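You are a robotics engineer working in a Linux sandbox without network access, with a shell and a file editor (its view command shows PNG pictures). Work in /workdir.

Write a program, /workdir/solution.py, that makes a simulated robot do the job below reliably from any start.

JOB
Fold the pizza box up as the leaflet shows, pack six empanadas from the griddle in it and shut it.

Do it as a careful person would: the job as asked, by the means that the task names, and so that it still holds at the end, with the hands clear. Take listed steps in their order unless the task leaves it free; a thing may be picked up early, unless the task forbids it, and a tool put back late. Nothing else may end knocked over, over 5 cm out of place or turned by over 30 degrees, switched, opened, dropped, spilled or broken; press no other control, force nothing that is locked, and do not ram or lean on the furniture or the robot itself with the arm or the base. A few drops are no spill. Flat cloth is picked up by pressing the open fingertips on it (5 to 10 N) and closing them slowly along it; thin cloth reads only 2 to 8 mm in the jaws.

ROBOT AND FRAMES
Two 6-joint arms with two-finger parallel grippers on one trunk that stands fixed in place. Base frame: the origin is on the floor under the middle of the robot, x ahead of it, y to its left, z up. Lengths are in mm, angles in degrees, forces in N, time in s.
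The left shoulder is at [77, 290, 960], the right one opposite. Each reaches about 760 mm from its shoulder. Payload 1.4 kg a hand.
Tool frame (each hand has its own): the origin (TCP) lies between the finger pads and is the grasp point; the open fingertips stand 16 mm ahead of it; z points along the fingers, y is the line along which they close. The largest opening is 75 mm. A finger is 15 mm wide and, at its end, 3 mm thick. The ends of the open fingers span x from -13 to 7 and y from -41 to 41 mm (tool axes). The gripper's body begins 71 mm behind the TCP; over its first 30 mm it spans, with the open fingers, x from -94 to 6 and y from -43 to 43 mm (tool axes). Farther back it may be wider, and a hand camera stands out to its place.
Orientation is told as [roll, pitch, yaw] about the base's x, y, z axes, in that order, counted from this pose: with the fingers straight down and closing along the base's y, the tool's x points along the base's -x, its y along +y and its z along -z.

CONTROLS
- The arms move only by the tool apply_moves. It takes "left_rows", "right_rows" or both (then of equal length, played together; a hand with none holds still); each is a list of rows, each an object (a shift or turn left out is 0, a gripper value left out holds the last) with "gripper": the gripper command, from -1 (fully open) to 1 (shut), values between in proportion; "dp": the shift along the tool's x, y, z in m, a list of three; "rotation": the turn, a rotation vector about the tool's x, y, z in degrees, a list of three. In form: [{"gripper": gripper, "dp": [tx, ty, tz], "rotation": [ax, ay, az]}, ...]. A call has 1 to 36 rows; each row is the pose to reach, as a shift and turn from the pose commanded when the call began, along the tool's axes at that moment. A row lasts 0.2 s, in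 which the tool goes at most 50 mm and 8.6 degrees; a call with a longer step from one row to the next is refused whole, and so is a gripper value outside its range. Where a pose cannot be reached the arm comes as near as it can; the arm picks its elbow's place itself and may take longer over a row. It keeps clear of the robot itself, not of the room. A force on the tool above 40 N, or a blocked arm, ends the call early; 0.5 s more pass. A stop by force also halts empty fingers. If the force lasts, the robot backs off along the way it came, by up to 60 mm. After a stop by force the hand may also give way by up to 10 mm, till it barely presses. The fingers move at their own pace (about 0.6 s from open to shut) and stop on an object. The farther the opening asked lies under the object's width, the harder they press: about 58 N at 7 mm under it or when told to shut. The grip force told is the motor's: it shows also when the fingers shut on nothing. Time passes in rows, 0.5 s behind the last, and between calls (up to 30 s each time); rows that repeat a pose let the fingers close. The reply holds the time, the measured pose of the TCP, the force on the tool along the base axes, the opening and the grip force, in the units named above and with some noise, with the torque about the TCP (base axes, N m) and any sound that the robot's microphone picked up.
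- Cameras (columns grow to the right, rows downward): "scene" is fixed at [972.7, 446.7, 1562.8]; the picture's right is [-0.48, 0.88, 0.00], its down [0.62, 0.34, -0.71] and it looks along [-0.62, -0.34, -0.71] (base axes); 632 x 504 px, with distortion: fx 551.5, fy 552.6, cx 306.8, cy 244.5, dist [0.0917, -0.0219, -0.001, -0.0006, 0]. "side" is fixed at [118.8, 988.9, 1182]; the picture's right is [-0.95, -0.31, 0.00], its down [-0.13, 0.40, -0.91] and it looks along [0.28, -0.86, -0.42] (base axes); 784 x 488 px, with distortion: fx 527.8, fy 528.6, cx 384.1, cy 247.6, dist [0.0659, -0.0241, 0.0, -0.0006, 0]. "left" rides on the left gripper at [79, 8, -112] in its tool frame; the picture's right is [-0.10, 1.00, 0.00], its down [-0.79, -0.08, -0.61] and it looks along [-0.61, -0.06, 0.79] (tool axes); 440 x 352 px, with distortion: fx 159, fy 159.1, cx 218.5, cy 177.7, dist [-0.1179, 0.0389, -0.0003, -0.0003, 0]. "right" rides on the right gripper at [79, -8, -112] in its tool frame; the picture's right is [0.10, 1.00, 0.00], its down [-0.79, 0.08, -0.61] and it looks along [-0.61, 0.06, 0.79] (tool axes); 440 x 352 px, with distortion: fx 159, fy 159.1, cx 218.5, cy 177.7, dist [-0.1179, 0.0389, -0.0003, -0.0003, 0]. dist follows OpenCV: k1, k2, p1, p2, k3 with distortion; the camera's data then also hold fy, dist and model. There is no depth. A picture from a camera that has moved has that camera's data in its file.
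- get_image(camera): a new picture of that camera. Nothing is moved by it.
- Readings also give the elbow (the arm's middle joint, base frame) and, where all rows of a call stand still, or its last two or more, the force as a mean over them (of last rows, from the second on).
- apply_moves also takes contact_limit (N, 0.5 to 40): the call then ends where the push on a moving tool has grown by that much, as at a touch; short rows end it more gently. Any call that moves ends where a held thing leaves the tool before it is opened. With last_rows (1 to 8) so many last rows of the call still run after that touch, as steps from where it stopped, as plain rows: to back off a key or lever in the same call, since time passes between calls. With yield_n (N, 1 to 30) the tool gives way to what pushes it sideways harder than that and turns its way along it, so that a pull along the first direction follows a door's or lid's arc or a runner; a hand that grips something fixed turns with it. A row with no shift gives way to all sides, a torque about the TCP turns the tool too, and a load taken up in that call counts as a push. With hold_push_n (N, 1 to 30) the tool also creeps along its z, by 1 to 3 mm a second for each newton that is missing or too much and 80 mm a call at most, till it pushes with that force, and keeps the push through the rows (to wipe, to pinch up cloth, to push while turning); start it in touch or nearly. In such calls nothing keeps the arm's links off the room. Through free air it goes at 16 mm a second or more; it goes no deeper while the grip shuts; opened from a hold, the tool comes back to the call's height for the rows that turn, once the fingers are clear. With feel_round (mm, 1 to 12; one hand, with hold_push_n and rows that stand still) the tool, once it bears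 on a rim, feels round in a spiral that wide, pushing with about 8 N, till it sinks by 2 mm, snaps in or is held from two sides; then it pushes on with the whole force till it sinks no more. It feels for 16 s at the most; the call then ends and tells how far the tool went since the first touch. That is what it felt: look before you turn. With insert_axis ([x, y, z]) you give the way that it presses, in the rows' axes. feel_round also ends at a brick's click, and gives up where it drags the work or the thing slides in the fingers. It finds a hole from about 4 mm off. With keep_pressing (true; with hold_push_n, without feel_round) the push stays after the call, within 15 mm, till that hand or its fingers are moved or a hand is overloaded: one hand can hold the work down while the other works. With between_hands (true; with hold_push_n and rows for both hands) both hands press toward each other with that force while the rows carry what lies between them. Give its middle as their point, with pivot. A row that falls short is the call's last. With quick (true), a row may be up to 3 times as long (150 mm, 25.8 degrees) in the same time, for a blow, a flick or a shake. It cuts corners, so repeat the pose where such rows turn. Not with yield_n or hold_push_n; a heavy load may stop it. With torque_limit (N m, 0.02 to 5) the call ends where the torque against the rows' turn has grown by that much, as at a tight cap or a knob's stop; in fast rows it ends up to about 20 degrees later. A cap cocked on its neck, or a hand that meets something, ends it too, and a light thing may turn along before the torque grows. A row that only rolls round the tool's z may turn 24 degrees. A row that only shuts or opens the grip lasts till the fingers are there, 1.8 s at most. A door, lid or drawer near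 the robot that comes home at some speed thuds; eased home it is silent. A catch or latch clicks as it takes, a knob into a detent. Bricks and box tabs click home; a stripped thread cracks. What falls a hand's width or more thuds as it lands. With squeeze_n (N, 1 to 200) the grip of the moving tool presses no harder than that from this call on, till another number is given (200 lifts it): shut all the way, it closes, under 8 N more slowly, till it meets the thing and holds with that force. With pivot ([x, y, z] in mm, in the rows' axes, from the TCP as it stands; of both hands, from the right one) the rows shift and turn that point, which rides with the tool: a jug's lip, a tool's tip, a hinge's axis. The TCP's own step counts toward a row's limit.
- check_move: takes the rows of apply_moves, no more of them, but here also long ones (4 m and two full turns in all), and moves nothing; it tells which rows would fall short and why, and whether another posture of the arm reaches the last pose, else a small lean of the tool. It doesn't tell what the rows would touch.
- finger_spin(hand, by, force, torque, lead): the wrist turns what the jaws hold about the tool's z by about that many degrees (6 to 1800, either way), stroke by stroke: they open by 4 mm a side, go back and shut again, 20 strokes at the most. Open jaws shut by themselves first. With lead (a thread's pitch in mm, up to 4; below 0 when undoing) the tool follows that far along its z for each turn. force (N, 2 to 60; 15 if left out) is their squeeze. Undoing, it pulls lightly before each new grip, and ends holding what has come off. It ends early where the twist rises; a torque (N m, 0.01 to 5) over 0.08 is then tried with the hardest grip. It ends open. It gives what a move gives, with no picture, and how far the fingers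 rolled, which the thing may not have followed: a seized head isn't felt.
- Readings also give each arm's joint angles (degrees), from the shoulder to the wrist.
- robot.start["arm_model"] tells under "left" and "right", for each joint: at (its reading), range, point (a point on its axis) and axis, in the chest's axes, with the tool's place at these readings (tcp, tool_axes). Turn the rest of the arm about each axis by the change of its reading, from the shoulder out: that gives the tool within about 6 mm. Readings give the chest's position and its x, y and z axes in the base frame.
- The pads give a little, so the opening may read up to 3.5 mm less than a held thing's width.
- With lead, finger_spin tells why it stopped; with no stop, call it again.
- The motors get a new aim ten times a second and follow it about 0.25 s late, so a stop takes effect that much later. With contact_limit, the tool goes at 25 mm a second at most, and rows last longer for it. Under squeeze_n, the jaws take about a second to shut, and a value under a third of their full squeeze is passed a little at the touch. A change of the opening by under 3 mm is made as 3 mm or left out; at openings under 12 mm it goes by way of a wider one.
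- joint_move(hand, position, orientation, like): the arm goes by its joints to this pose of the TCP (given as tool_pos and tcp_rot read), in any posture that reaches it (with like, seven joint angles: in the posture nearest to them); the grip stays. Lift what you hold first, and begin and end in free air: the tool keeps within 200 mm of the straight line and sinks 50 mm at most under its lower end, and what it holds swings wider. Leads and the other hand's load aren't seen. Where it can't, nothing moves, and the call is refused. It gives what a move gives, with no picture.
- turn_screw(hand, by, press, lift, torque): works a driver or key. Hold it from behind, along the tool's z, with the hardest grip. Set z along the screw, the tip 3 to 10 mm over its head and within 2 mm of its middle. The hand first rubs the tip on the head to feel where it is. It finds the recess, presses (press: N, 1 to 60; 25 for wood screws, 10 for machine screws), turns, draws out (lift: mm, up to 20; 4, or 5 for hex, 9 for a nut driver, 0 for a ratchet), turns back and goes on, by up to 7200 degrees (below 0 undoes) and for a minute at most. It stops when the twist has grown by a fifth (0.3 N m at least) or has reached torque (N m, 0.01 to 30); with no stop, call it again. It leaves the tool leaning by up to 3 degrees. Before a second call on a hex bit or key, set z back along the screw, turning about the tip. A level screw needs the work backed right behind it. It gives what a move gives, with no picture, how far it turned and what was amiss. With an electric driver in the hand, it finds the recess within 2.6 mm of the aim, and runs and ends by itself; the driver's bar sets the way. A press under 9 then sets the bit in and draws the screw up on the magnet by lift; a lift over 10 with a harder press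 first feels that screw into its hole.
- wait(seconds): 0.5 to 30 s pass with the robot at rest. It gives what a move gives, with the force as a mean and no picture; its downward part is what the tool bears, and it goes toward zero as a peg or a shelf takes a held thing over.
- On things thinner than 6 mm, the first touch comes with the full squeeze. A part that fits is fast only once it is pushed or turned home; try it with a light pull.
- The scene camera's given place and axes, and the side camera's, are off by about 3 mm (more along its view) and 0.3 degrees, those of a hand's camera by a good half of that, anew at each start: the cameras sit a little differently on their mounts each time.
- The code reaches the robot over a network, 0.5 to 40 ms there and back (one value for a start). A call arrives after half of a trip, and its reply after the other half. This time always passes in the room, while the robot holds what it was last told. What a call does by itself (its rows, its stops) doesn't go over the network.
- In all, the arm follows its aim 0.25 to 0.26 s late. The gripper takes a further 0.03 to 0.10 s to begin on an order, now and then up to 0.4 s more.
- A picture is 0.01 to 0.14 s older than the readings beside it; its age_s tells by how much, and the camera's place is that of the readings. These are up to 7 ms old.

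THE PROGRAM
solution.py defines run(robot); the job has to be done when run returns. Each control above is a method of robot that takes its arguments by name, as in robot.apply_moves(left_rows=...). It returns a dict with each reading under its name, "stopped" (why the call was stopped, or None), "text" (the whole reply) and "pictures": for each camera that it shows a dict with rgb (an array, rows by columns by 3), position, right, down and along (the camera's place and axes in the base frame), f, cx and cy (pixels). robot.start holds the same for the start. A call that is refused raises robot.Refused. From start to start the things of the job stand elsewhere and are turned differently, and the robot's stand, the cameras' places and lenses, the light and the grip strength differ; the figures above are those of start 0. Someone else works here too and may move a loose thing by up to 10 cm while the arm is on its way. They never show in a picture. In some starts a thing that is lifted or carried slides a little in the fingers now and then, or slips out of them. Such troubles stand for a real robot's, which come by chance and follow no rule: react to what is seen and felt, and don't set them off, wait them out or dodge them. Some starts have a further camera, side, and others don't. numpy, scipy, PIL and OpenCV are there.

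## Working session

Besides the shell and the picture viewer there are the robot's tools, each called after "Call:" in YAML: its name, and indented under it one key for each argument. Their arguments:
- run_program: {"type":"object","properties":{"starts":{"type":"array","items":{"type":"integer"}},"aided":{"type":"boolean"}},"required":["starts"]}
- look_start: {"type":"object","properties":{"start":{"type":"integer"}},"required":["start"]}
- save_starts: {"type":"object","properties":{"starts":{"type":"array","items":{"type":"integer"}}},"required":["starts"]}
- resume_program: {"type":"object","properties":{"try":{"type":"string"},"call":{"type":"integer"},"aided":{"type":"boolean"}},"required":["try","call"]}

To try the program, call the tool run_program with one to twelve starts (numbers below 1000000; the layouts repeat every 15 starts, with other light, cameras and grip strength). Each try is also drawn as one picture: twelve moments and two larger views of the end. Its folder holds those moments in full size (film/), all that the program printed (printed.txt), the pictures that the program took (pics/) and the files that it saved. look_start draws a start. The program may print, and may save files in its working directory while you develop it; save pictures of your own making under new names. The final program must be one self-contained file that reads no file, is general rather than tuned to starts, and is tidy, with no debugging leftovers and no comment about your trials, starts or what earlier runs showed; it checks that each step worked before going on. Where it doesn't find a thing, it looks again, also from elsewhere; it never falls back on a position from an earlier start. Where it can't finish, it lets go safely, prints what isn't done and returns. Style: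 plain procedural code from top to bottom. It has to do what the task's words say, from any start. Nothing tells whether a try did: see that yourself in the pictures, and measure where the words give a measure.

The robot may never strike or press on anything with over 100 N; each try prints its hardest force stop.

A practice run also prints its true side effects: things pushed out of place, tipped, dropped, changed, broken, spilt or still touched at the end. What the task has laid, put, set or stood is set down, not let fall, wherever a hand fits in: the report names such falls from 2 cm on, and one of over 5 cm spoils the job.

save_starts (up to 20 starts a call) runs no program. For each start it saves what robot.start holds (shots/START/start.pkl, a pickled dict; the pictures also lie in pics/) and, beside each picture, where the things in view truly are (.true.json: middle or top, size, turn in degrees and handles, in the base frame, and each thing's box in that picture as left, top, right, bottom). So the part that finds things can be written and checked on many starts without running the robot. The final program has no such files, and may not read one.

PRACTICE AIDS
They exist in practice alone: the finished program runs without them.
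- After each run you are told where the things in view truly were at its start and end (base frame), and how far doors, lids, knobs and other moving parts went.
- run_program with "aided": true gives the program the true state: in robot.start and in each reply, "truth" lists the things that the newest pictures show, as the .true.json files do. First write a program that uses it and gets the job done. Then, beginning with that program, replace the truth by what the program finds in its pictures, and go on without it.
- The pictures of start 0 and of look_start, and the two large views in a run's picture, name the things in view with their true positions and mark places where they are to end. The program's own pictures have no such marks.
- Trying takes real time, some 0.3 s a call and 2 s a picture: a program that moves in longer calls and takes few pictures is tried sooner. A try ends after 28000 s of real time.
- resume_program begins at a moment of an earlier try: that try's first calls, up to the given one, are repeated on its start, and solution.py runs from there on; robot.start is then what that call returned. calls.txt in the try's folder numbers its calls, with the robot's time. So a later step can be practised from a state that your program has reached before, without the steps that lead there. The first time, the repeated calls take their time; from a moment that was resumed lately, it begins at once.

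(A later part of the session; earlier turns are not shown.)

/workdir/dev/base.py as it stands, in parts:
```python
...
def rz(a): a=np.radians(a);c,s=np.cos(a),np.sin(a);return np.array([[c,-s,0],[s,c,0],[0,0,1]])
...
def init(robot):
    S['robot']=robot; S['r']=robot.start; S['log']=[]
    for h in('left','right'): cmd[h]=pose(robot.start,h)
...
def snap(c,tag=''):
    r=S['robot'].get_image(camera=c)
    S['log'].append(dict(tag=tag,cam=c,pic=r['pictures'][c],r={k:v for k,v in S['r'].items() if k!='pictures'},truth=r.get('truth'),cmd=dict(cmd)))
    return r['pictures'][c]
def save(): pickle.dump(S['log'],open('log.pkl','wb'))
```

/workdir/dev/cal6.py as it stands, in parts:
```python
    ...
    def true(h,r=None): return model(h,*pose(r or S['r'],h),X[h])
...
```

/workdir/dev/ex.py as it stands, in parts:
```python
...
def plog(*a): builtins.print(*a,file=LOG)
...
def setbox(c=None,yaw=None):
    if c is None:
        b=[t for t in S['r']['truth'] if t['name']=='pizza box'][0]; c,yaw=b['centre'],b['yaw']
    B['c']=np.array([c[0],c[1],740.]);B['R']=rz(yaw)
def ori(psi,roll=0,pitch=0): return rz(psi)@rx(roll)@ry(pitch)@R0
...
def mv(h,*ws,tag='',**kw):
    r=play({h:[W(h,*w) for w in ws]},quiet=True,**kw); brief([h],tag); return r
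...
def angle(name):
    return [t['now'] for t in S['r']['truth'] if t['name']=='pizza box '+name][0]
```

```bash
cd /workdir; ls; ls dev; cat dev/base.py
```

```text
dev
pics
runs
shots
solution.py
start0
__pycache__
base.py
cal6.py
calfit.py
ex.py
geo.py
mont.py
out
pnp.py
tipv.py
x6.pkl
import numpy as np, pickle
from scipy.spatial.transform import Rotation as Rot
np.set_printoptions(precision=1,suppress=True,linewidth=200)
R0=np.diag([-1.,1,-1])
def rpy2R(r): return Rot.from_euler('xyz',r,degrees=True).as_matrix()@R0
def R2rpy(R): return Rot.from_matrix(R@R0.T).as_euler('xyz',degrees=True)
def rx(a): a=np.radians(a);c,s=np.cos(a),np.sin(a);return np.array([[1,0,0],[0,c,-s],[0,s,c]])
def ry(a): a=np.radians(a);c,s=np.cos(a),np.sin(a);return np.array([[c,0,s],[0,1,0],[-s,0,c]])
def rz(a): a=np.radians(a);c,s=np.cos(a),np.sin(a);return np.array([[c,-s,0],[s,c,0],[0,0,1]])
SG={'left':-1,'right':1}
LO=np.array([-148,-88,2,-88,2,-118.]);HI=np.array([173,118,175,88,178,118.])
def fk(h,q,full=False):
    m=SG[h]; A=rz(m*q[0]); sh=np.array([60,-300*m,960.])+A@[20,0,0]
    el=sh+A@ry(q[1])@[0,0,264]; wr=el+A@ry(q[1]+q[2]-13.75)@[0,0,252.2]
    B=A@ry(q[1]+q[2]+q[3]); W=wr+B@[0,0,74]
    R=B@rx(m*(q[4]-90))@rz(m*q[5]); p=W+R@[44,0,166.3]
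    return (p,R,sh,el,wr,W,A,B) if full else (p,R)
def ik(h,p,R):
    m=SG[h]; W=p-R@[44,0,166.3]; d=W-[60,-300*m,960.]
    az=np.degrees(np.arctan2(d[1],d[0])); L=rz(-az)@R
    z=L[:,2]; b=-np.degrees(np.arcsin(np.clip(z[1],-1,1))); a=np.degrees(np.arctan2(z[0],z[2]))%360
    M=(ry(a)@rx(b)).T@L; c=np.degrees(np.arctan2(M[1,0],M[0,0]))
    r=np.hypot(d[0],d[1])-20-74*np.sin(np.radians(a)); zz=d[2]-74*np.cos(np.radians(a))
    D=np.hypot(r,zz); ce=(D*D-264**2-252.2**2)/(2*264*252.2)
    ce=min(ce,1)
    e=np.arccos(max(ce,-1)); q2=np.degrees(np.arctan2(r,zz)-np.arctan2(252.2*np.sin(e),264+252.2*np.cos(e)))
    q3=np.degrees(e)+13.75
    return np.array([m*az,q2,q3,a-q2-q3,90+m*b,m*c])
def margin(h,p,R):
    q=ik(h,np.array(p,float),R)
    if q is None: return -99
    return min((q-LO).min(),(HI-q).min(),q[2]-25)
def joints(r,h): return np.array(r[h+'_joint angles'])[[0,1,3,4,5,6]]
def pose(r,h): return np.array(r[h+'_tool_pos']),rpy2R(r[h+'_tcp_rot'])
cmd={};S={}
def init(robot):
    S['robot']=robot; S['r']=robot.start; S['log']=[]
    for h in('left','right'): cmd[h]=pose(robot.start,h)
def rows_for(h,way,step,turn):
    p0,Ra=cmd[h]; out=[]; pa,Rl=p0,Ra
    for w in way:
        p,R=np.array(w[0],float),w[1]; g=w[2] if len(w)>2 else None
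        rv=Rot.from_matrix(Rl.T@R).as_rotvec()
        n=int(max(1,np.ceil(np.linalg.norm(p-pa)/step),np.ceil(np.degrees(np.linalg.norm(rv))/turn)))
        for i in range(1,n+1):
            out.append((pa+(p-pa)*i/n,Rl@Rot.from_rotvec(rv*i/n).as_matrix(),g))
        pa,Rl=p,R
    return out
def play(ways,step=30,turn=7,quiet=False,**kw):
    seq={h:rows_for(h,w,step,turn) for h,w in ways.items()}
    n=max(len(s) for s in seq.values())
    for s in seq.values(): s+= [s[-1]]*(n-len(s))
    for k in range(0,n,36):
        arg={}
        for h,s in seq.items():
            p0,Ra=cmd[h]; rows=[]
            for p,R,g in s[k:k+36]:
                row=dict(dp=(Ra.T@(p-p0)/1000).tolist(),rotation=Rot.from_matrix(Ra.T@R).as_rotvec(degrees=True).tolist())
                if g is not None: row['gripper']=float(g)
                rows.append(row)
            arg[h+'_rows']=rows; cmd[h]=s[k:k+36][-1][:2]
        r=S['r']=S['robot'].apply_moves(**arg,**kw)
        if r['stopped']:
            print('STOPPED',r['stopped'])
            for h in seq: cmd[h]=pose(r,h)
            break
    if not quiet:
        for h in seq:
            p,R=pose(r,h)
            print(h[0],'cmd',cmd[h][0],'err',p-cmd[h][0],np.degrees(Rot.from_matrix(R@cmd[h][1].T).as_rotvec()),'F',r[h+'_wrist_force'],'w',r[h+'_gripper_width'],r[h+'_grasp_force'],[l for l in r['text'].split('\n') if 'sound' in l or 'hear' in l])
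    return r
def go(h,p,R,g=None,**kw): return play({h:[(p,R,g)]},**kw)
def snap(c,tag=''):
    r=S['robot'].get_image(camera=c)
    S['log'].append(dict(tag=tag,cam=c,pic=r['pictures'][c],r={k:v for k,v in S['r'].items() if k!='pictures'},truth=r.get('truth'),cmd=dict(cmd)))
    return r['pictures'][c]
def save(): pickle.dump(S['log'],open('log.pkl','wb'))
```

```bash
cd /workdir; cat dev/ex.py; cat dev/cal6.py; cat dev/geo.py; cat dev/pnp.py; cat solution.py
```

```text
import sys
from cal6 import *
import base
from geo import boxpose
LOG=open('log.txt','w',buffering=1)
import builtins
def plog(*a): builtins.print(*a,file=LOG)
base.print=plog
B={}
SHORT={'left side':'LS','right side':'RS','left front ear':'LFE','right front ear':'RFE','left back ear':'LBE','right back ear':'RBE','front wall':'FW','wall top':'WT','inner wall':'IW','back wall':'BW','lid':'LID','left lid wing':'LW','right lid wing':'RW'}
def state(tag=''):
    T=S['r']['truth']; b=[t for t in T if t['name']=='pizza box']
    plog('  >',tag,'t',S['r']['clock'],(b[0]['centre'],b[0]['yaw'],b[0]['tilt']) if b else None,' '.join('%s=%.0f'%(SHORT.get(t['name'][10:],t['name'][10:]),t['now']) for t in T if 'now' in t))
def setbox(c=None,yaw=None):
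    if c is None:
        b=[t for t in S['r']['truth'] if t['name']=='pizza box'][0]; c,yaw=b['centre'],b['yaw']
    B['c']=np.array([c[0],c[1],740.]);B['R']=rz(yaw)
def ori(psi,roll=0,pitch=0): return rz(psi)@rx(roll)@ry(pitch)@R0
def W(h,tip,R,w=None,f=0,g=None):
    "tip: box coords of pad tip of finger f (+1/-1, 0 middle) at opening w"
    Rw=B['R']@R; p=B['c']+B['R']@np.array(tip,float)-Rw@[0,f*(w or 0)/2,16]
    a,A=reading(h,p,Rw)
    if margin(h,a,A)<0: plog('MARGIN',h,tip,ik(h,a,A))
    return a,A,(g if g is not None else None if w is None else 1-w/37.5)
def tips(h):
    p,R=true(h); w=S['r'][h+'_gripper_width']
    plog('    tips',h[0],*[(p+R@[0,f*w/2,16]-B['c'])@B['R'] for f in(-1,1)])
def mv(h,*ws,tag='',**kw):
    r=play({h:[W(h,*w) for w in ws]},quiet=True,**kw); brief([h],tag); return r
def mv2(wl,wr,tag='',**kw):
    r=play({'left':[W('left',*w) for w in wl],'right':[W('right',*w) for w in wr]},quiet=True,**kw); brief(['left','right'],tag); return r
PREV={}
def brief(hs,tag=''):
    r=S['r']; s=str(tag)+': '
    for h in hs:
        p,R=true(h); w=r[h+'_gripper_width']; t=[(p+R@[0,f*w/2,16]-B['c'])@B['R'] for f in(-1,1)]
        s+='%s %s%s lag%s F%s w%.0f/%.1f '%(h[0],t[0].round().astype(int),t[1].round().astype(int) if w>3 else '',((pose(r,h)[0]-cmd[h][0])@B['R']).round().astype(int),(np.array(r[h+'_wrist_force'])@B['R']).round().astype(int),w,r[h+'_grasp_force'])
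    now={}
    for t in r['truth']:
        if t['name']=='pizza box': now['box']='%.0f,%.0f,%.0f/%.0f/%.0f'%(*t['centre'],t['yaw'],t['tilt'])
        if 'now' in t: now[SHORT.get(t['name'][10:],t['name'][10:])]=int(round(t['now']))
    s+=' '.join('%s=%s'%(k,v) for k,v in now.items() if PREV.get(k,0)!=v); PREV.update(now)
    plog(s,*[l for l in r['text'].split('\n') if l and not l.startswith(('clock','left_','right_','chest','left joints','right joints'))])
def wait(t,tag='wait'):
    S['r']=S['robot'].wait(seconds=t); brief([],tag)
def boxnow():
    b=[t for t in S['r']['truth'] if t['name']=='pizza box'][0]; return (np.array(b['centre'])-B['c'])@B['R']
def drag(h,at,d,psi=0,z=-3):
    at=np.array(at,float); d=np.array(d,float); R=ori(psi)
    mv(h,([*at,100],R,75),([*at,12],R,75)); mv(h,([*at,z],R,75),step=4)
    c=at.copy()
    for i in range(8):
        e=d-boxnow()[:2]
        if np.linalg.norm(e)<2.5: break
        c=c+e; mv(h,([*c,z],R,75),step=10)
    p,_=true(h); t=(p-B['c'])@B['R']
    mv(h,([t[0],t[1],z],R,75)); mv(h,([t[0],t[1],100],R,75)); snap(h); wait(.5); setbox()
def angle(name):
    return [t['now'] for t in S['r']['truth'] if t['name']=='pizza box '+name][0]
from base import *
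from scipy.optimize import least_squares
def grav(h,q):
    p,R,sh,el,wr,W,A,B=fk(h,q,True); ms=[((sh+el)/2,1.3),((el+wr)/2,1.0),((wr+W)/2,0.8),(W+R@[0,0,70],0.9)]
    return np.array([sum(np.cross(c-o,[0,0,-m*9.81e-3])@ax for c,m in ms[k:]) for o,ax,k in((sh,A[:,1],0),(el,A[:,1],1),(wr,A[:,1],2),(W,B[:,0]*SG[h],3))])
def model(h,pt,Rt,x):
    q=ik(h,pt,Rt); q2=q+x[:6]; q2[1:5]+=grav(h,q)*x[6:10]
    p,R=fk(h,q2); p=p+R@x[10:13]; R=R@Rot.from_rotvec(x[13:16],degrees=True).as_matrix()
    Q=Rot.from_rotvec(x[19:22],degrees=True).as_matrix(); return Q@(p-[400,150,743])+[400,150,743]+x[16:19],Q@R
def fitmodel(D,h):
    dd=[d for d in D if d['h']==h]
    def res(x):
        o=[]
        for d in dd:
            p,R=model(h,d['pt'],d['Rt'],x); o.append(np.r_[p-d['ph'],4*Rot.from_matrix(R@d['Rh'].T).as_rotvec(degrees=True)])
        return np.r_[np.ravel(o),x*0.2]
    return least_squares(res,np.zeros(22)).x
if __name__=='__main__':
    D=pickle.load(open('../runs/003_start6/cal.pkl','rb'))
    pickle.dump({h:fitmodel(D,h) for h in('left','right')},open('x6.pkl','wb'))
else:
    X=pickle.load(open('/workdir/dev/x6.pkl','rb'))
    def true(h,r=None): return model(h,*pose(r or S['r'],h),X[h])
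    def reading(h,p,R):
        a,A=np.array(p,float),R
        for _ in range(3):
            b,B=model(h,a,A,X[h]); a=a+p-b; A=R@B.T@A
        return a,A
import json,pickle,numpy as np,cv2,collections
def project(cam,P):
    P=np.asarray(P,float); d=P-np.array(cam['position'])
    z=d@np.array(cam['along']); x=d@np.array(cam['right'])/z; y=d@np.array(cam['down'])/z
    k1,k2,p1,p2,k3=cam['dist']; r2=x*x+y*y; k=1+k1*r2+k2*r2*r2+k3*r2**3
    xd=x*k+2*p1*x*y+p2*(r2+2*x*x); yd=y*k+p1*(r2+2*y*y)+2*p2*x*y
    return np.stack([cam['f']*xd+cam['cx'],cam['fy']*yd+cam['cy']],-1)
def truth(i):
    seen={}
    for c in ['scene','side','left','right']:
        for t in json.load(open(f'/workdir/shots/{i}/pics/000_{c}.true.json'))['things']:
            seen[(t['name'],tuple(t.get('centre',t.get('top'))))]=t
    return list(seen.values())
def boxpose(T):
    b=[t for t in T if t['name']=='pizza box'][0]
    c=np.array(b['centre']); yaw=np.radians(b['yaw'])
    # refine
    angs=[]
    for t in T:
        if t['name'] in('pizza box front wall','pizza box wall top','pizza box inner wall'):
            d=c-np.array(t['centre']); angs.append((np.arctan2(d[1],d[0])-np.pi/2,np.hypot(d[0],d[1])**2))
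        if t['name'] in('pizza box back wall','pizza box lid','pizza box lid flap'):
            d=np.array(t['centre'])-c; angs.append((np.arctan2(d[1],d[0])-np.pi/2,np.hypot(d[0],d[1])**2))
    if angs:
        a=np.array(angs); yaw=np.average(a[:,0],weights=a[:,1])
    return c,yaw
if __name__=='__main__':
    acc=collections.defaultdict(list)
    ims=[]
    for i in range(15):
        T=truth(i); c,yaw=boxpose(T)
        R=np.array([[np.cos(yaw),-np.sin(yaw),0],[np.sin(yaw),np.cos(yaw),0],[0,0,1]])
        for t in T:
            if 'pivot' in t:
                acc[t['name']].append(np.r_[(np.array(t['centre'])-c)@R,(np.array(t['pivot'])-c)@R,np.array(t['axis'])@R,(np.array(t['handles'][0])-c)@R if 'handles' in t else [0,0,0]])
        d=pickle.load(open(f'/workdir/shots/{i}/start.pkl','rb'))
        for cn in ['scene','side']:
            cam=d['pictures'][cn]
            u,v=np.meshgrid(np.arange(-200,200,0.5),np.arange(450,-250,-0.5))
            P=c+np.stack([u,v,0*u+1.5],-1)@R.T
            px=project(cam,P).astype(np.float32)
            ims.append(cv2.remap(cam['rgb'][...,::-1],px[...,0],px[...,1],cv2.INTER_CUBIC))
    np.set_printoptions(precision=1,suppress=True,linewidth=200)
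    for k,v in acc.items(): print(k,len(v),np.mean(v,0))
    np.save('/workdir/dev/out/rect.npy',np.array(ims))
    from mont import mont
    mont(ims,10,0.22,'/workdir/dev/out/a.png',list(range(30)))
import numpy as np,cv2,pickle,sys
from base import *
from geo import project,boxpose
from scipy.optimize import least_squares
HALF=[(0,390.3),(81,390.3),(92,348),(98.5,348),(98.5,341),(141,324),(141,207),(133,190),(125,178),(114,166),(104,159.5),(104.5,158.5),(141.5,158.5),(151.5,138),(151.5,99),(153.3,98),(153.3,-98),(151.5,-99),(151.5,-138),(141.5,-158.5),(104.5,-158.5),(101.5,-153),(99.5,-154),(96.5,-209.5),(73,-209.5),(72,-212.5),(40,-212.5),(39,-209.5),(0,-209.5)]
POLY=np.array(HALF+[(-u,v) for u,v in HALF[-2:0:-1]],float)
def samples(step=5):
    P=[];N=[];I=[]
    for i,(a,b) in enumerate(zip(POLY,np.roll(POLY,-1,0))):
        L=np.linalg.norm(b-a)
        if L<12: continue
        t=(b-a)/L
        for s in np.linspace(3,L-3,int(L/step)): P.append(a+t*s);N.append([-t[1],t[0]]);I.append(i)
    return np.array(P),np.array(N),np.array(I)
SP,SN,SI=samples()
def camRT(c): return np.array(c['position']),np.c_[c['right'],c['down'],c['along']]
def withRT(c,p,R): d=dict(c);d.update(position=p,right=R[:,0],down=R[:,1],along=R[:,2]);return d
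def fit(cam,c,yaw,ranges=(25,18,10,6,4,3,3),dbg=None):
    Rb=rz(np.degrees(yaw)); P=np.c_[SP,0*SI+0.]@Rb.T+[c[0],c[1],743]; Q=P+np.c_[SN,0*SI]@Rb.T; T=P+np.c_[SN[:,1],-SN[:,0],0*SI]@Rb.T
    im=cam['rgb'].astype(np.float32); p,R=camRT(cam); U,_,Vt=np.linalg.svd(R);R=U@Vt
    p0,Rs=p,R
    for rg in ranges:
        cc=withRT(cam,p,R); a=project(cc,P); t=project(cc,T)-a; t/=np.linalg.norm(t,axis=1)[:,None]; n=np.c_[-t[:,1],t[:,0]]; n*=np.sign(((project(cc,Q)-a)*n).sum(1))[:,None]
        s=np.arange(-rg-4,rg+4.01,0.5); g=(a[:,None]+n[:,None]*s[None,:,None]).astype(np.float32)
        pr=cv2.remap(im,g[...,0],g[...,1],cv2.INTER_LINEAR)
        B=pr[...,2]; wood=(pr[...,0]-B)/(pr[...,0]+10)
        gr=B[:,6:-10]-B[:,10:-6]
        ok=(wood[:,16:]>0.33)&(wood[:,:-16]<0.28)&(B[:,:-16]>70)
        sc=np.where(ok,gr,0); k=sc.argmax(1); i=np.arange(len(k)); v=(sc[i,k]>15)&(k>0)&(k<sc.shape[1]-1)&((P-p)@R[:,2]>20)&(a>2).all(1)&(a<np.array(im.shape[1::-1])-3).all(1)
        k=np.clip(k,1,sc.shape[1]-2); den=gr[i,k-1]-2*gr[i,k]+gr[i,k+1]
        off=s[8:-8][k]+0.5*np.clip(0.5*(gr[i,k-1]-gr[i,k+1])/np.where(abs(den)<1e-6,1,den),-1,1)
        m=(a+n*off[:,None])[v]; nn=n[v]
        def res(x):
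            c2=withRT(cam,p0+x[:3],Rot.from_rotvec(x[3:6]/100).as_matrix()@Rs)
            return np.r_[((project(c2,P[v])-m)*nn).sum(1)+x[6],x[:3]/20*rg/6,x[3:6]/10*rg/6,x[6]*3]
        x0=np.r_[p-p0,Rot.from_matrix(R@Rs.T).as_rotvec()*100,0]
        o=least_squares(res,x0,loss='cauchy',f_scale=max(0.4,rg/8)); p=p0+o.x[:3];R=Rot.from_rotvec(o.x[3:6]/100).as_matrix()@Rs
    e=o.fun[:-7]; cov=np.linalg.inv(o.jac.T@o.jac)*0.3**2
    if dbg is not None:
        d=cv2.resize(cam['rgb'][...,::-1],None,fx=2,fy=2); 
        for q in project(withRT(cam,p,R),P[(P-p)@R[:,2]>20]): cv2.circle(d,tuple(np.clip(q*2+1,-9,2000).astype(int)),1,(0,0,255),-1)
        for q in m: cv2.circle(d,tuple((q*2+1).astype(int)),1,(255,0,0),-1)
        dbg.append(d)
    return p,R,v.sum(),np.median(abs(e)),cov,o.x[6],(SI[v],e)
def handpose(l,p,R):
    pc,Rc=camRT(l['pic']); pt,Rt=pose(l['r'],l['cam']); U,_,Vt=np.linalg.svd(Rc);Rc=U@Vt
    D=R@Rc.T; return p+D@(pt-pc),D@Rt
if __name__=='__main__':
    L=pickle.load(open(sys.argv[1]+'/log.pkl','rb')); out=[];dbg=[]
    c,yaw=boxpose([t for l in L for t in l['truth']])
    for l in L:
        if l['tag']!='cal': continue
        h=l['cam'];p,R,n,e,cov,b,_=fit(l['pic'],c,yaw,dbg=dbg); pt,Rt=pose(l['r'],h); ph,Rh=handpose(l,p,R)
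        q=joints(l['r'],h); qt=ik(h,ph,Rh)
        print(h[0],n,'%.2f %.2f'%(e,b),np.sqrt(np.diag(cov))[:3].max().round(1),'dp',ph-pt,'dr',np.degrees(Rot.from_matrix(Rh@Rt.T).as_rotvec()),'q',q.round(0),'dq',qt-q if qt is not None else None)
        out.append(dict(h=h,q=q,pt=pt,Rt=Rt,ph=ph,Rh=Rh,n=n,e=e,cov=cov,cmd=l['cmd'][h],F=l['r'][h+'_wrist_force']))
    pickle.dump(out,open(sys.argv[1]+'/cal.pkl','wb'))
    from mont import mont
    mont(dbg[::4],4,0.5,'/workdir/dev/out/a.png')
import sys; sys.path.insert(0,'/workdir/dev')
from ex import *
def run(robot):
    init(robot); setbox([408,156],8.3); h='left'
    u,v=74,270
    for z,sq,pitch,mode in((-30,10,0,'fast'),(-30,200,0,'slide'),(-30,10,-35,'fast'),(-30,10,20,'fast'),(-50,18,-10,'fast'),(-50,200,-10,'slide')):
        plog('---',z,sq,pitch,mode)
        O=lambda a: ori(-90,a,pitch)
        mv(h,([u,v,60],O(0),75,-1),([u,v,12],O(-2.3),75,-1),squeeze_n=sq)
        mv(h,([u,v,0],O(-2.3),75,-1),([u-4,v,z],O(-2.3),75,-1),step=6)
        if mode=='fast':
            mv(h,([u-4,v,z],O(-2.3),68,-1,0.0)); snap('left')
            mv(h,([u-4,v,z],O(10),66,-1,0.),turn=8)
            mv(h,([u-4,v,z],O(26),64,-1,0.),turn=8)
        else:
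            mv(h,([u-4,v,z],O(-2.3),64,-1)); snap('left')
            mv(h,*[([u-4,v,z],O(a),w,-1) for a,w in((3,61),(9,58),(15,55),(21,52),(27,49))],turn=8)
        snap('left')
        mv(h,([u-4,v,z],O(26),75,-1),tag='open')
        mv(h,([u,v,60],O(26),75,-1)); setbox()
        if angle('right lid wing')>3: break
    save()
```

View /workdir/start0/pics/000_scene.png

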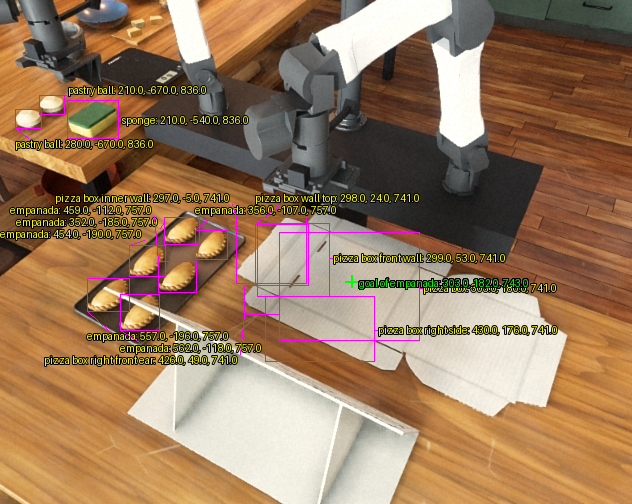

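View /workdir/start0/pics/000_side.png

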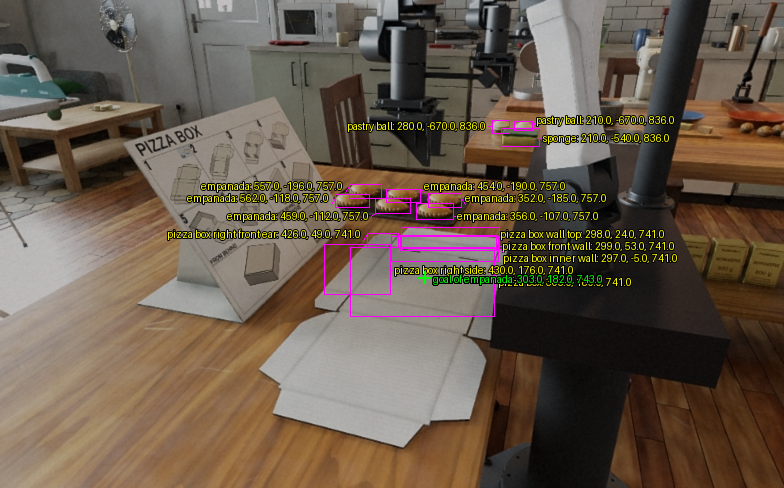

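```bash
cd /workdir; ls runs; ls dev/out pics; python3 - <<'E'
import json
d=json.load(open('shots/6/pics/000_scene.true.json'))
for t in d['things']: print(t)
print({k:v for k,v in d.items() if k!='things'})
E
```

```text
002_start6
003_start6
004_start6
005_start6
006_start6
007_start6
008_start6
009_start6
010_start6
011_start6
012_start6
013_start6
014_start6
dev/out:
a.png
avg.png
b.png
rect.npy

pics:
{'name': 'pizza box', 'centre': [408.0, 156.0, 741.0], 'size': [203.0, 203.0, 3.0], 'yaw': 8.0, 'tilt': 0, 'foot_top_z': [740.0, 743.0], 'box': [278, 227, 386, 298]}
{'name': 'empanada', 'centre': [358.0, -203.0, 757.0], 'size': [83.0, 43.0, 27.0], 'yaw': -6.0, 'tilt': 0, 'foot_top_z': [744.0, 771.0], 'box': [375, 167, 407, 182]}
{'name': 'pizza box inside', 'top': [408.0, 158.0, 743.0], 'size': [176.0, 166.0], 'yaw': 8.0}
{'name': 'empanada', 'centre': [460.0, -205.0, 757.0], 'size': [83.0, 43.0, 27.0], 'yaw': 5.0, 'tilt': 0, 'foot_top_z': [744.0, 771.0], 'box': [337, 162, 368, 176]}
{'name': 'empanada', 'centre': [359.0, -125.0, 757.0], 'size': [83.0, 43.0, 27.0], 'yaw': 3.0, 'tilt': 0, 'foot_top_z': [744.0, 771.0], 'box': [367, 182, 402, 197]}
{'name': 'empanada', 'centre': [563.0, -207.0, 757.0], 'size': [83.0, 43.0, 27.0], 'yaw': -3.0, 'tilt': 0, 'foot_top_z': [744.0, 771.0], 'box': [301, 156, 331, 170]}
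{'name': 'empanada', 'centre': [462.0, -127.0, 757.0], 'size': [83.0, 43.0, 27.0], 'yaw': -4.0, 'tilt': 0, 'foot_top_z': [744.0, 771.0], 'box': [329, 176, 361, 191]}
{'name': 'empanada', 'centre': [565.0, -129.0, 757.0], 'size': [83.0, 43.0, 27.0], 'yaw': 4.0, 'tilt': 0, 'foot_top_z': [744.0, 771.0], 'box': [291, 169, 322, 184]}
{'name': 'pizza box left side', 'centre': [283.0, 138.0, 741.0], 'moves': 'turns', 'axis': [-0.14, 0.99, 0.0], 'pivot': [308.0, 142.0, 741.0], 'now': 0.0, 'shut_open': [90.0, 0.0], 'box': [384, 236, 411, 301]}
{'name': 'pizza box left front ear', 'centre': [301.0, 12.0, 741.0], 'handles': [[314.0, -9.0, 741.0]], 'moves': 'turns', 'axis': [-0.99, -0.14, 0.0], 'pivot': [296.0, 41.0, 741.0], 'now': -0.0, 'shut_open': [90.0, 0.0], 'box': [388, 220, 409, 237]}
{'name': 'pizza box front wall', 'centre': [427.0, 30.0, 741.0], 'moves': 'turns', 'axis': [-0.99, -0.14, 0.0], 'pivot': [423.0, 56.0, 741.0], 'now': -0.0, 'shut_open': [90.0, 0.0], 'box': [296, 214, 388, 235]}
{'name': 'pizza box wall top', 'centre': [431.0, 2.0, 741.0], 'moves': 'turns', 'axis': [-0.99, -0.14, 0.0], 'pivot': [430.0, 5.0, 741.0], 'now': -0.0, 'shut_open': [90.0, 0.0], 'box': [302, 213, 386, 221]}
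{'name': 'pizza box inner wall', 'centre': [435.0, -27.0, 741.0], 'handles': [[437.0, -44.0, 741.0]], 'moves': 'turns', 'axis': [-0.99, -0.14, 0.0], 'pivot': [431.0, -2.0, 741.0], 'now': 0.0, 'shut_open': [90.0, 0.0], 'box': [302, 201, 386, 219]}
{'name': 'pizza box left back ear', 'centre': [265.0, 263.0, 741.0], 'handles': [[272.0, 287.0, 741.0]], 'moves': 'turns', 'axis': [0.99, 0.14, 0.0], 'pivot': [268.0, 235.0, 741.0], 'now': 0.0, 'shut_open': [90.0, 0.0], 'box': [385, 296, 411, 323]}
{'name': 'pizza box back wall', 'centre': [390.0, 282.0, 741.0], 'moves': 'turns', 'axis': [0.99, 0.14, 0.0], 'pivot': [394.0, 257.0, 741.0], 'now': -0.0, 'shut_open': [90.0, 0.0], 'box': [272, 287, 384, 318]}
{'name': 'griddle', 'centre': [461.0, -168.0, 745.0], 'size': [170.0, 320.0, 10.0], 'yaw': -91.0, 'tilt': 0, 'foot_top_z': [740.0, 750.0], 'box': [280, 155, 414, 207]}
{'time_s': 0.0}
```

```bash
cd /workdir; python3 - <<'E'
s=open('dev/base.py').read()
s=s.replace("""        if r['stopped']:
            print('STOPPED',r['stopped'])""","""        if r['stopped'] or 'out of reach' in r['text']:
            print('STOPPED',r['stopped'])""")
open('dev/base.py','w').write(s)
E
cat > solution.py <<'E'
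import sys; sys.path.insert(0,'/workdir/dev')
from ex import *
def trial(h,at,psi,name,z,sq,pitch=0,rolls=(6,12,18,24,32,40),shift=0):
    plog('---',name,z,sq,pitch,shift)
    at=np.array(at,float); d=(rz(psi)@[0,1,0])[:2]
    O=lambda a: ori(psi,a,pitch)
    mv(h,([*at,60],O(0),75,-1),([*at,10],O(-2.3),75,-1),squeeze_n=sq); snap(h)
    mv(h,([*at,0],O(-2.3),75,-1),([*at,z],O(-2.3),75,-1),step=8)
    a2=at-d*shift
    mv(h,([*a2,z],O(-2.3),70,-1,0.0))
    w=S['r'][h+'_gripper_width']
    for a in rolls:
        mv(h,([*a2,z],O(a),w,-1,0.),turn=8,tag=a)
        if a>=18 and angle(name)<2: break
    snap(h)
    mv(h,([*at,z/2],O(a),75,-1),tag='open')
    mv(h,([*at,70],O(a),75,-1)); setbox()
    return angle(name)>4
def run(robot):
    init(robot); setbox([408,156],8.3); h='left'
    for z,sq,pitch,sh in((-45,16,0,10),(-55,24,0,20),(-45,16,-25,10),(-45,16,25,10)):
        if trial(h,(83,0),-90,'right side',z,sq,pitch,shift=sh): break
    trial(h,(125,88),0,'right back ear',-20,6)
    save()
E
```

```text
(no output)
```

Call:
run_program:
  starts: [6]
  aided: true

```text
start 6: the program ran to its end; ended at 53 s after 50 calls; force stops 0; side effects: wj box right side is still touched; picture: runs/015_start6/film.png
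truly, at the start (base frame, mm): pizza box middle [408.0, 156.0, 741.0], turned 8.0 degrees; empanada middle [358.0, -203.0, 757.0], turned -6.0 degrees; pizza box inside top [408.0, 158.0, 743.0], turned 8.0 degrees; empanada middle [460.0, -205.0, 757.0], turned 5.0 degrees; empanada middle [359.0, -125.0, 757.0], turned 3.0 degrees; empanada middle [563.0, -207.0, 757.0], turned -3.0 degrees; empanada middle [462.0, -127.0, 757.0], turned -4.0 degrees; empanada middle [565.0, -129.0, 757.0], turned 4.0 degrees; pizza box left side middle [283.0, 138.0, 741.0], turned to 0.0 degrees (shut 90.0, open 0.0); pizza box left front ear middle [301.0, 12.0, 741.0], turned to -0.0 degrees (shut 90.0, open 0.0); pizza box front wall middle [427.0, 30.0, 741.0], turned to -0.0 degrees (shut 90.0, open 0.0); pizza box wall top middle [431.0, 2.0, 741.0], turned to -0.0 degrees (shut 90.0, open 0.0); pizza box inner wall middle [435.0, -27.0, 741.0], turned to 0.0 degrees (shut 90.0, open 0.0); pizza box left back ear middle [265.0, 263.0, 741.0], turned to 0.0 degrees (shut 90.0, open 0.0); pizza box back wall middle [390.0, 282.0, 741.0], turned to -0.0 degrees (shut 90.0, open 0.0); griddle middle [461.0, -168.0, 745.0], turned -91.0 degrees
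truly, at the end (base frame, mm): pizza box middle [404.0, 203.0, 741.0], turned 12.0 degrees; empanada middle [358.0, -203.0, 757.0], turned -6.0 degrees; pizza box inside top [403.0, 204.0, 743.0], turned 12.0 degrees; empanada middle [460.0, -205.0, 757.0], turned 5.0 degrees; empanada middle [359.0, -125.0, 757.0], turned 3.0 degrees; empanada middle [563.0, -207.0, 757.0], turned -3.0 degrees; empanada middle [462.0, -127.0, 757.0], turned -4.0 degrees; empanada middle [565.0, -129.0, 757.0], turned 4.0 degrees; pizza box right side middle [528.0, 230.0, 741.0], turned to -0.0 degrees (shut 90.0, open 0.0); pizza box right back ear middle [501.0, 353.0, 742.0], turned to 0.1 degrees (shut 90.0, open 0.0); pizza box back wall middle [377.0, 327.0, 742.0], turned to 0.0 degrees (shut 90.0, open 0.0); pizza box right front ear middle [555.0, 105.0, 742.0], turned to 0.3 degrees (shut 90.0, open 0.0); pizza box front wall middle [431.0, 78.0, 742.0], turned to 0.1 degrees (shut 90.0, open 0.0); pizza box right lid wing middle [465.0, 475.0, 742.0], turned to 0.0 degrees (shut 90.0, open 0.0); pizza box wall top middle [437.0, 50.0, 742.0], turned to -0.0 degrees (shut 90.0, open 0.0); pizza box lid middle [351.0, 446.0, 742.0], turned to -0.0 degrees (shut 90.0, open 0.0)
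truly, parts that move: pizza box left side turns from 90 (shut) to 0 (open) degrees: 0 at the start, 0 to 0 on the way, 0 at the end; pizza box left front ear turns from 90 (shut) to 0 (open) degrees: -0 at the start, -0 to -0 on the way, -0 at the end; pizza box front wall turns from 90 (shut) to 0 (open) degrees: -0 at the start, -0 to 0.1 on the way, 0.1 at the end; pizza box wall top turns from 90 (shut) to 0 (open) degrees: -0 at the start, -0 to -0 on the way, -0 at the end; pizza box inner wall turns from 90 (shut) to 0 (open) degrees: 0 at the start, 0 to 0 on the way, -0 at the end; pizza box left back ear turns from 90 (shut) to 0 (open) degrees: 0 at the start, 0 to 0 on the way, 0 at the end; pizza box back wall turns from 90 (shut) to 0 (open) degrees: -0 at the start, -0 to -0 on the way, 0 at the end; pizza box right side turns from 90 (shut) to 0 (open) degrees: 0 at the start, 0 to 11.8 on the way, -0 at the end
```

```bash
cd /workdir; cat runs/015*/log.txt
```

```text
--- right side -45 16 0 10
: l [83  0 15][158   0  12] lag[0 0 5] F[-10   5   2] w75/0.0 box=408,156,741/8/0
: l [84 -1  0][159  -1  -2] lag[ 1 -1 46] F[-11   3  15] w75/0.1 
: l [91 -2  1][143  -2   0] lag[ 9 -2 47] F[-5  2 14] w52/3.8 box=410,156,741/8/0
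6: l [92 -3  1][129  -3   7] lag[12 -3 46] F[ 3 -3 15] w37/0.4 box=411,156,741/8/0
12: l [92 -2  1][129  -2  10] lag[12 -2 45] F[-2  0 16] w37/0.0 
18: l [93 -1  1][128  -2  14] lag[12 -2 44] F[-4 -1 18] w37/0.6 
open: l [93 -1  1][162  -1  28] lag[ 8 -2 25] F[-8  4  8] w75/0.0 box=412,156,741/8/0
: l [81  0 69][152   0  92] lag[-2  0 -1] F[-3  1  0] w75/0.0 box=411,156,742/8/0
--- right side -55 24 0 20
: l [86 -4 21][161  -4  20] lag[ 3 -4 12] F[-3  1  2] w75/0.0 
: l [83 -2  0][158  -1  -2] lag[ 0 -1 56] F[-7  2 16] w75/0.0 box=411,156,741/8/0
: l [88 -4  1][139  -4   2] lag[15 -4 57] F[ 7 -3 16] w52/0.0 box=410,155,741/8/0 RS=1
6: l [89 -2  1][128  -2   7] lag[19 -2 56] F[ 2 -1 20] w40/0.0 box=411,155,741/8/0
12: l [89 -2  1][124  -2  11] lag[18 -2 55] F[-2  0 19] w36/0.1 
18: l [90 -2  1][123  -2  15] lag[18 -3 54] F[-4 -2 22] w36/0.0 
open: l [90 -2  1][161  -3  27] lag[ 6 -3 30] F[-9  4 10] w75/0.0 
: l [82  3 66][153   3  89] lag[-1  3 -4] F[ 1  0 -3] w75/0.1 
--- right side -45 16 -25 10
: l [81  2 11][156   2   7] lag[-2  2  1] F[-8  2  2] w75/0.1 
: l [83 -1  4][158   0   0] lag[ 0 -1 49] F[-12   4  17] w74/0.1 box=411,155,742/8/0
: l [86 -3  4][152  -1   2] lag[11 -1 49] F[ 4  2 16] w66/11.4 box=413,155,741/8/0
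6: l [87 -2  4][150   0  11] lag[13 -1 48] F[ 1  5 18] w64/11.4 RS=12
12: l [92 -4  4][137  -2  13] lag[ 9 -2 46] F[-11   6  22] w46/0.5 box=418,154,741/9/0 RS=0
18: l [101  -8   4][139  -7  18] lag[16 -7 45] F[-5  3 19] w40/0.1 box=427,150,742/9/0
open: l [105 -10   5][173  -9  34] lag[20 -9 29] F[-6  2  7] w75/0.0 box=431,149,741/9/0
: l [81  0 65][152   0  87] lag[-2  0 -6] F[ 1  0 -2] w75/0.1 box=428,150,741/9/0
--- right side -45 16 25 10
MARGIN left [np.float64(83.0), np.float64(0.0), 60] [ 25.8  84.1  13.8  99.8 111.1 -52.2]
MARGIN left [np.float64(83.0), np.float64(0.0), 10] [ 25.5  89.4  13.8  96.3 110.  -52.9]
STOPPED None
: l [118 -26  73][191 -29  88] lag[0 0 0] F[-9  6 -1] w75/0.1  left hand out of reach, approached as far as the arm can: row 3 (row 3: the arm can't take that pose from this posture; short by 5.0 mm and 1.0 degrees)
MARGIN left [np.float64(83.0), np.float64(0.0), 0] [ 25.5  90.3  13.8  95.3 110.  -52.9]
MARGIN left [np.float64(83.0), np.float64(0.0), -45] [ 25.5  94.8  13.8  90.9 110.  -52.8]
STOPPED None
: l [119 -27  71][192 -31  84] lag[0 0 0] F[-4  2  2] w75/0.0  left hand out of reach, approached as far as the arm can: row 1 (row 1: the arm can't take that pose from this posture; short by 5.0 mm and 1.0 degrees)
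MARGIN left [np.float64(73.0), np.float64(-6.123233995736766e-16), -45] [ 26.2  94.9  13.8  91.  109.7 -52.1]
STOPPED None
: l [141 -33  80][187 -35  91] lag[0 0 0] F[-3  2  3] w48/0.1  left hand out of reach, approached as far as the arm can: row 1 (row 1: the arm can't take that pose from this posture; short by 28.0 mm and 6.0 degrees)
MARGIN left [np.float64(73.0), np.float64(-6.123233995736766e-16), -45] [ 28.2  94.6  13.8  85.7 114.  -48.8]
STOPPED None
6: l [130 -24  55][168 -26  61] lag[0 0 0] F[ 1  1 -2] w39/0.0  left hand out of reach, approached as far as the arm can: row 1 (row 1: the arm can't take that pose from this posture; short by 21.0 mm and 6.0 degrees)
MARGIN left [np.float64(73.0), np.float64(-6.123233995736766e-16), -45] [ 29.2  94.6  13.8  81.6 117.5 -47. ]
STOPPED None
12: l [109 -14   7][147 -14  15] lag[0 0 0] F[ 6 -3 -2] w39/0.1  left hand out of reach, approached as far as the arm can: row 3 (row 3: the arm can't take that pose from this posture; short by 18.0 mm and 5.0 degrees)
18: l [116 -20   1][150 -20  19] lag[ 35 -20  46] F[-7  7 11] w38/0.1 box=428,150,742/9/0
MARGIN left [np.float64(83.0), np.float64(0.0), -22.5] [ 28.7  91.8  13.8  79.5 121.2 -47.2]
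STOPPED None
open: l [102  -9  -5][170 -12  27] lag[0 0 0] F[ 4 -4  3] w75/0.1 box=426,150,741/9/0 left hand out of reach, approached as far as the arm can: row 2 (row 2: the arm can't take that pose from this posture; short by 17.0 mm and 0.0 degrees)
MARGIN left [np.float64(83.0), np.float64(0.0), 70] [ 28.7  81.6  13.8  89.6 121.2 -47.2]
STOPPED None
: l [105 -13   1][172 -14  33] lag[0 0 0] F[-1  1  7] w75/0.1 box=424,151,741/9/0 left hand out of reach, approached as far as the arm can: row 1 (row 1: the arm can't take that pose from this posture; short by 21.0 mm and 2.0 degrees)
--- right back ear -20 6 0 0
STOPPED None
: l [107 -15   5][175 -12  38] lag[0 0 0] F[-2  1  7] w75/0.1 box=422,152,741/8/0 left hand out of reach, approached as far as the arm can: row 1 (row 1: the arm can't take that pose from this posture; short by 4.0 mm and 4.0 degrees)
STOPPED None
: l [104 -13   3][171  -3  35] lag[0 0 0] F[ 4 -5  8] w75/0.1 box=416,155,742/8/0 left hand out of reach, approached as far as the arm can: row 2 (row 2: the arm can't take that pose from this posture; short by 6.0 mm and 5.0 degrees)
: l [156  58  43][156  94  34] lag[ 29 -44  57] F[ 4 -8 22] w37/0.0 box=404,200,741/12/0
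6: l [115  65   2][114 102   2] lag[-10 -21  20] F[-6 -4 16] w37/0.1 box=404,202,742/12/0
MARGIN left [np.float64(125.0), np.float64(88.0), -20] [  6.2  88.2  13.8  83.9 102.6  16. ]
12: l [ 97  70 -13][ 96 107  -8] lag[-29 -15   6] F[ 5 -6 10] w38/1.4 box=404,203,741/12/0
MARGIN left [np.float64(125.0), np.float64(88.0), -20] [  8.2  88.6  13.8  85.9 108.2  18.4]
STOPPED None
18: l [ 98  70 -11][ 97 108  -6] lag[0 0 0] F[-2 -5 13] w38/1.0  left hand out of reach, approached as far as the arm can: row 1 (row 1: joint 4 at its end (1 is at the shoulder); short by 16.0 mm and 5.0 degrees)
MARGIN left [np.float64(125.0), np.float64(88.0), -10.0] [  6.3  86.8  13.8  87.  108.4  16.5]
STOPPED None
open: l [116  64   7][114 138  19] lag[0 0 0] F[ 0 -2 18] w75/0.1  left hand out of reach, approached as far as the arm can: row 1 (row 1: the arm can't take that pose from this posture; short by 20.0 mm and 5.0 degrees)
MARGIN left [np.float64(125.0), np.float64(88.0), 70] [  6.3  78.2  13.8  95.7 108.4  16.5]
STOPPED None
: l [129  61  23][127 135  33] lag[0 0 0] F[-1 -1 21] w75/0.1  left hand out of reach, approached as far as the arm can: row 1 (row 1: the arm can't take that pose from this posture; short by 28.0 mm and 3.0 degrees)
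```

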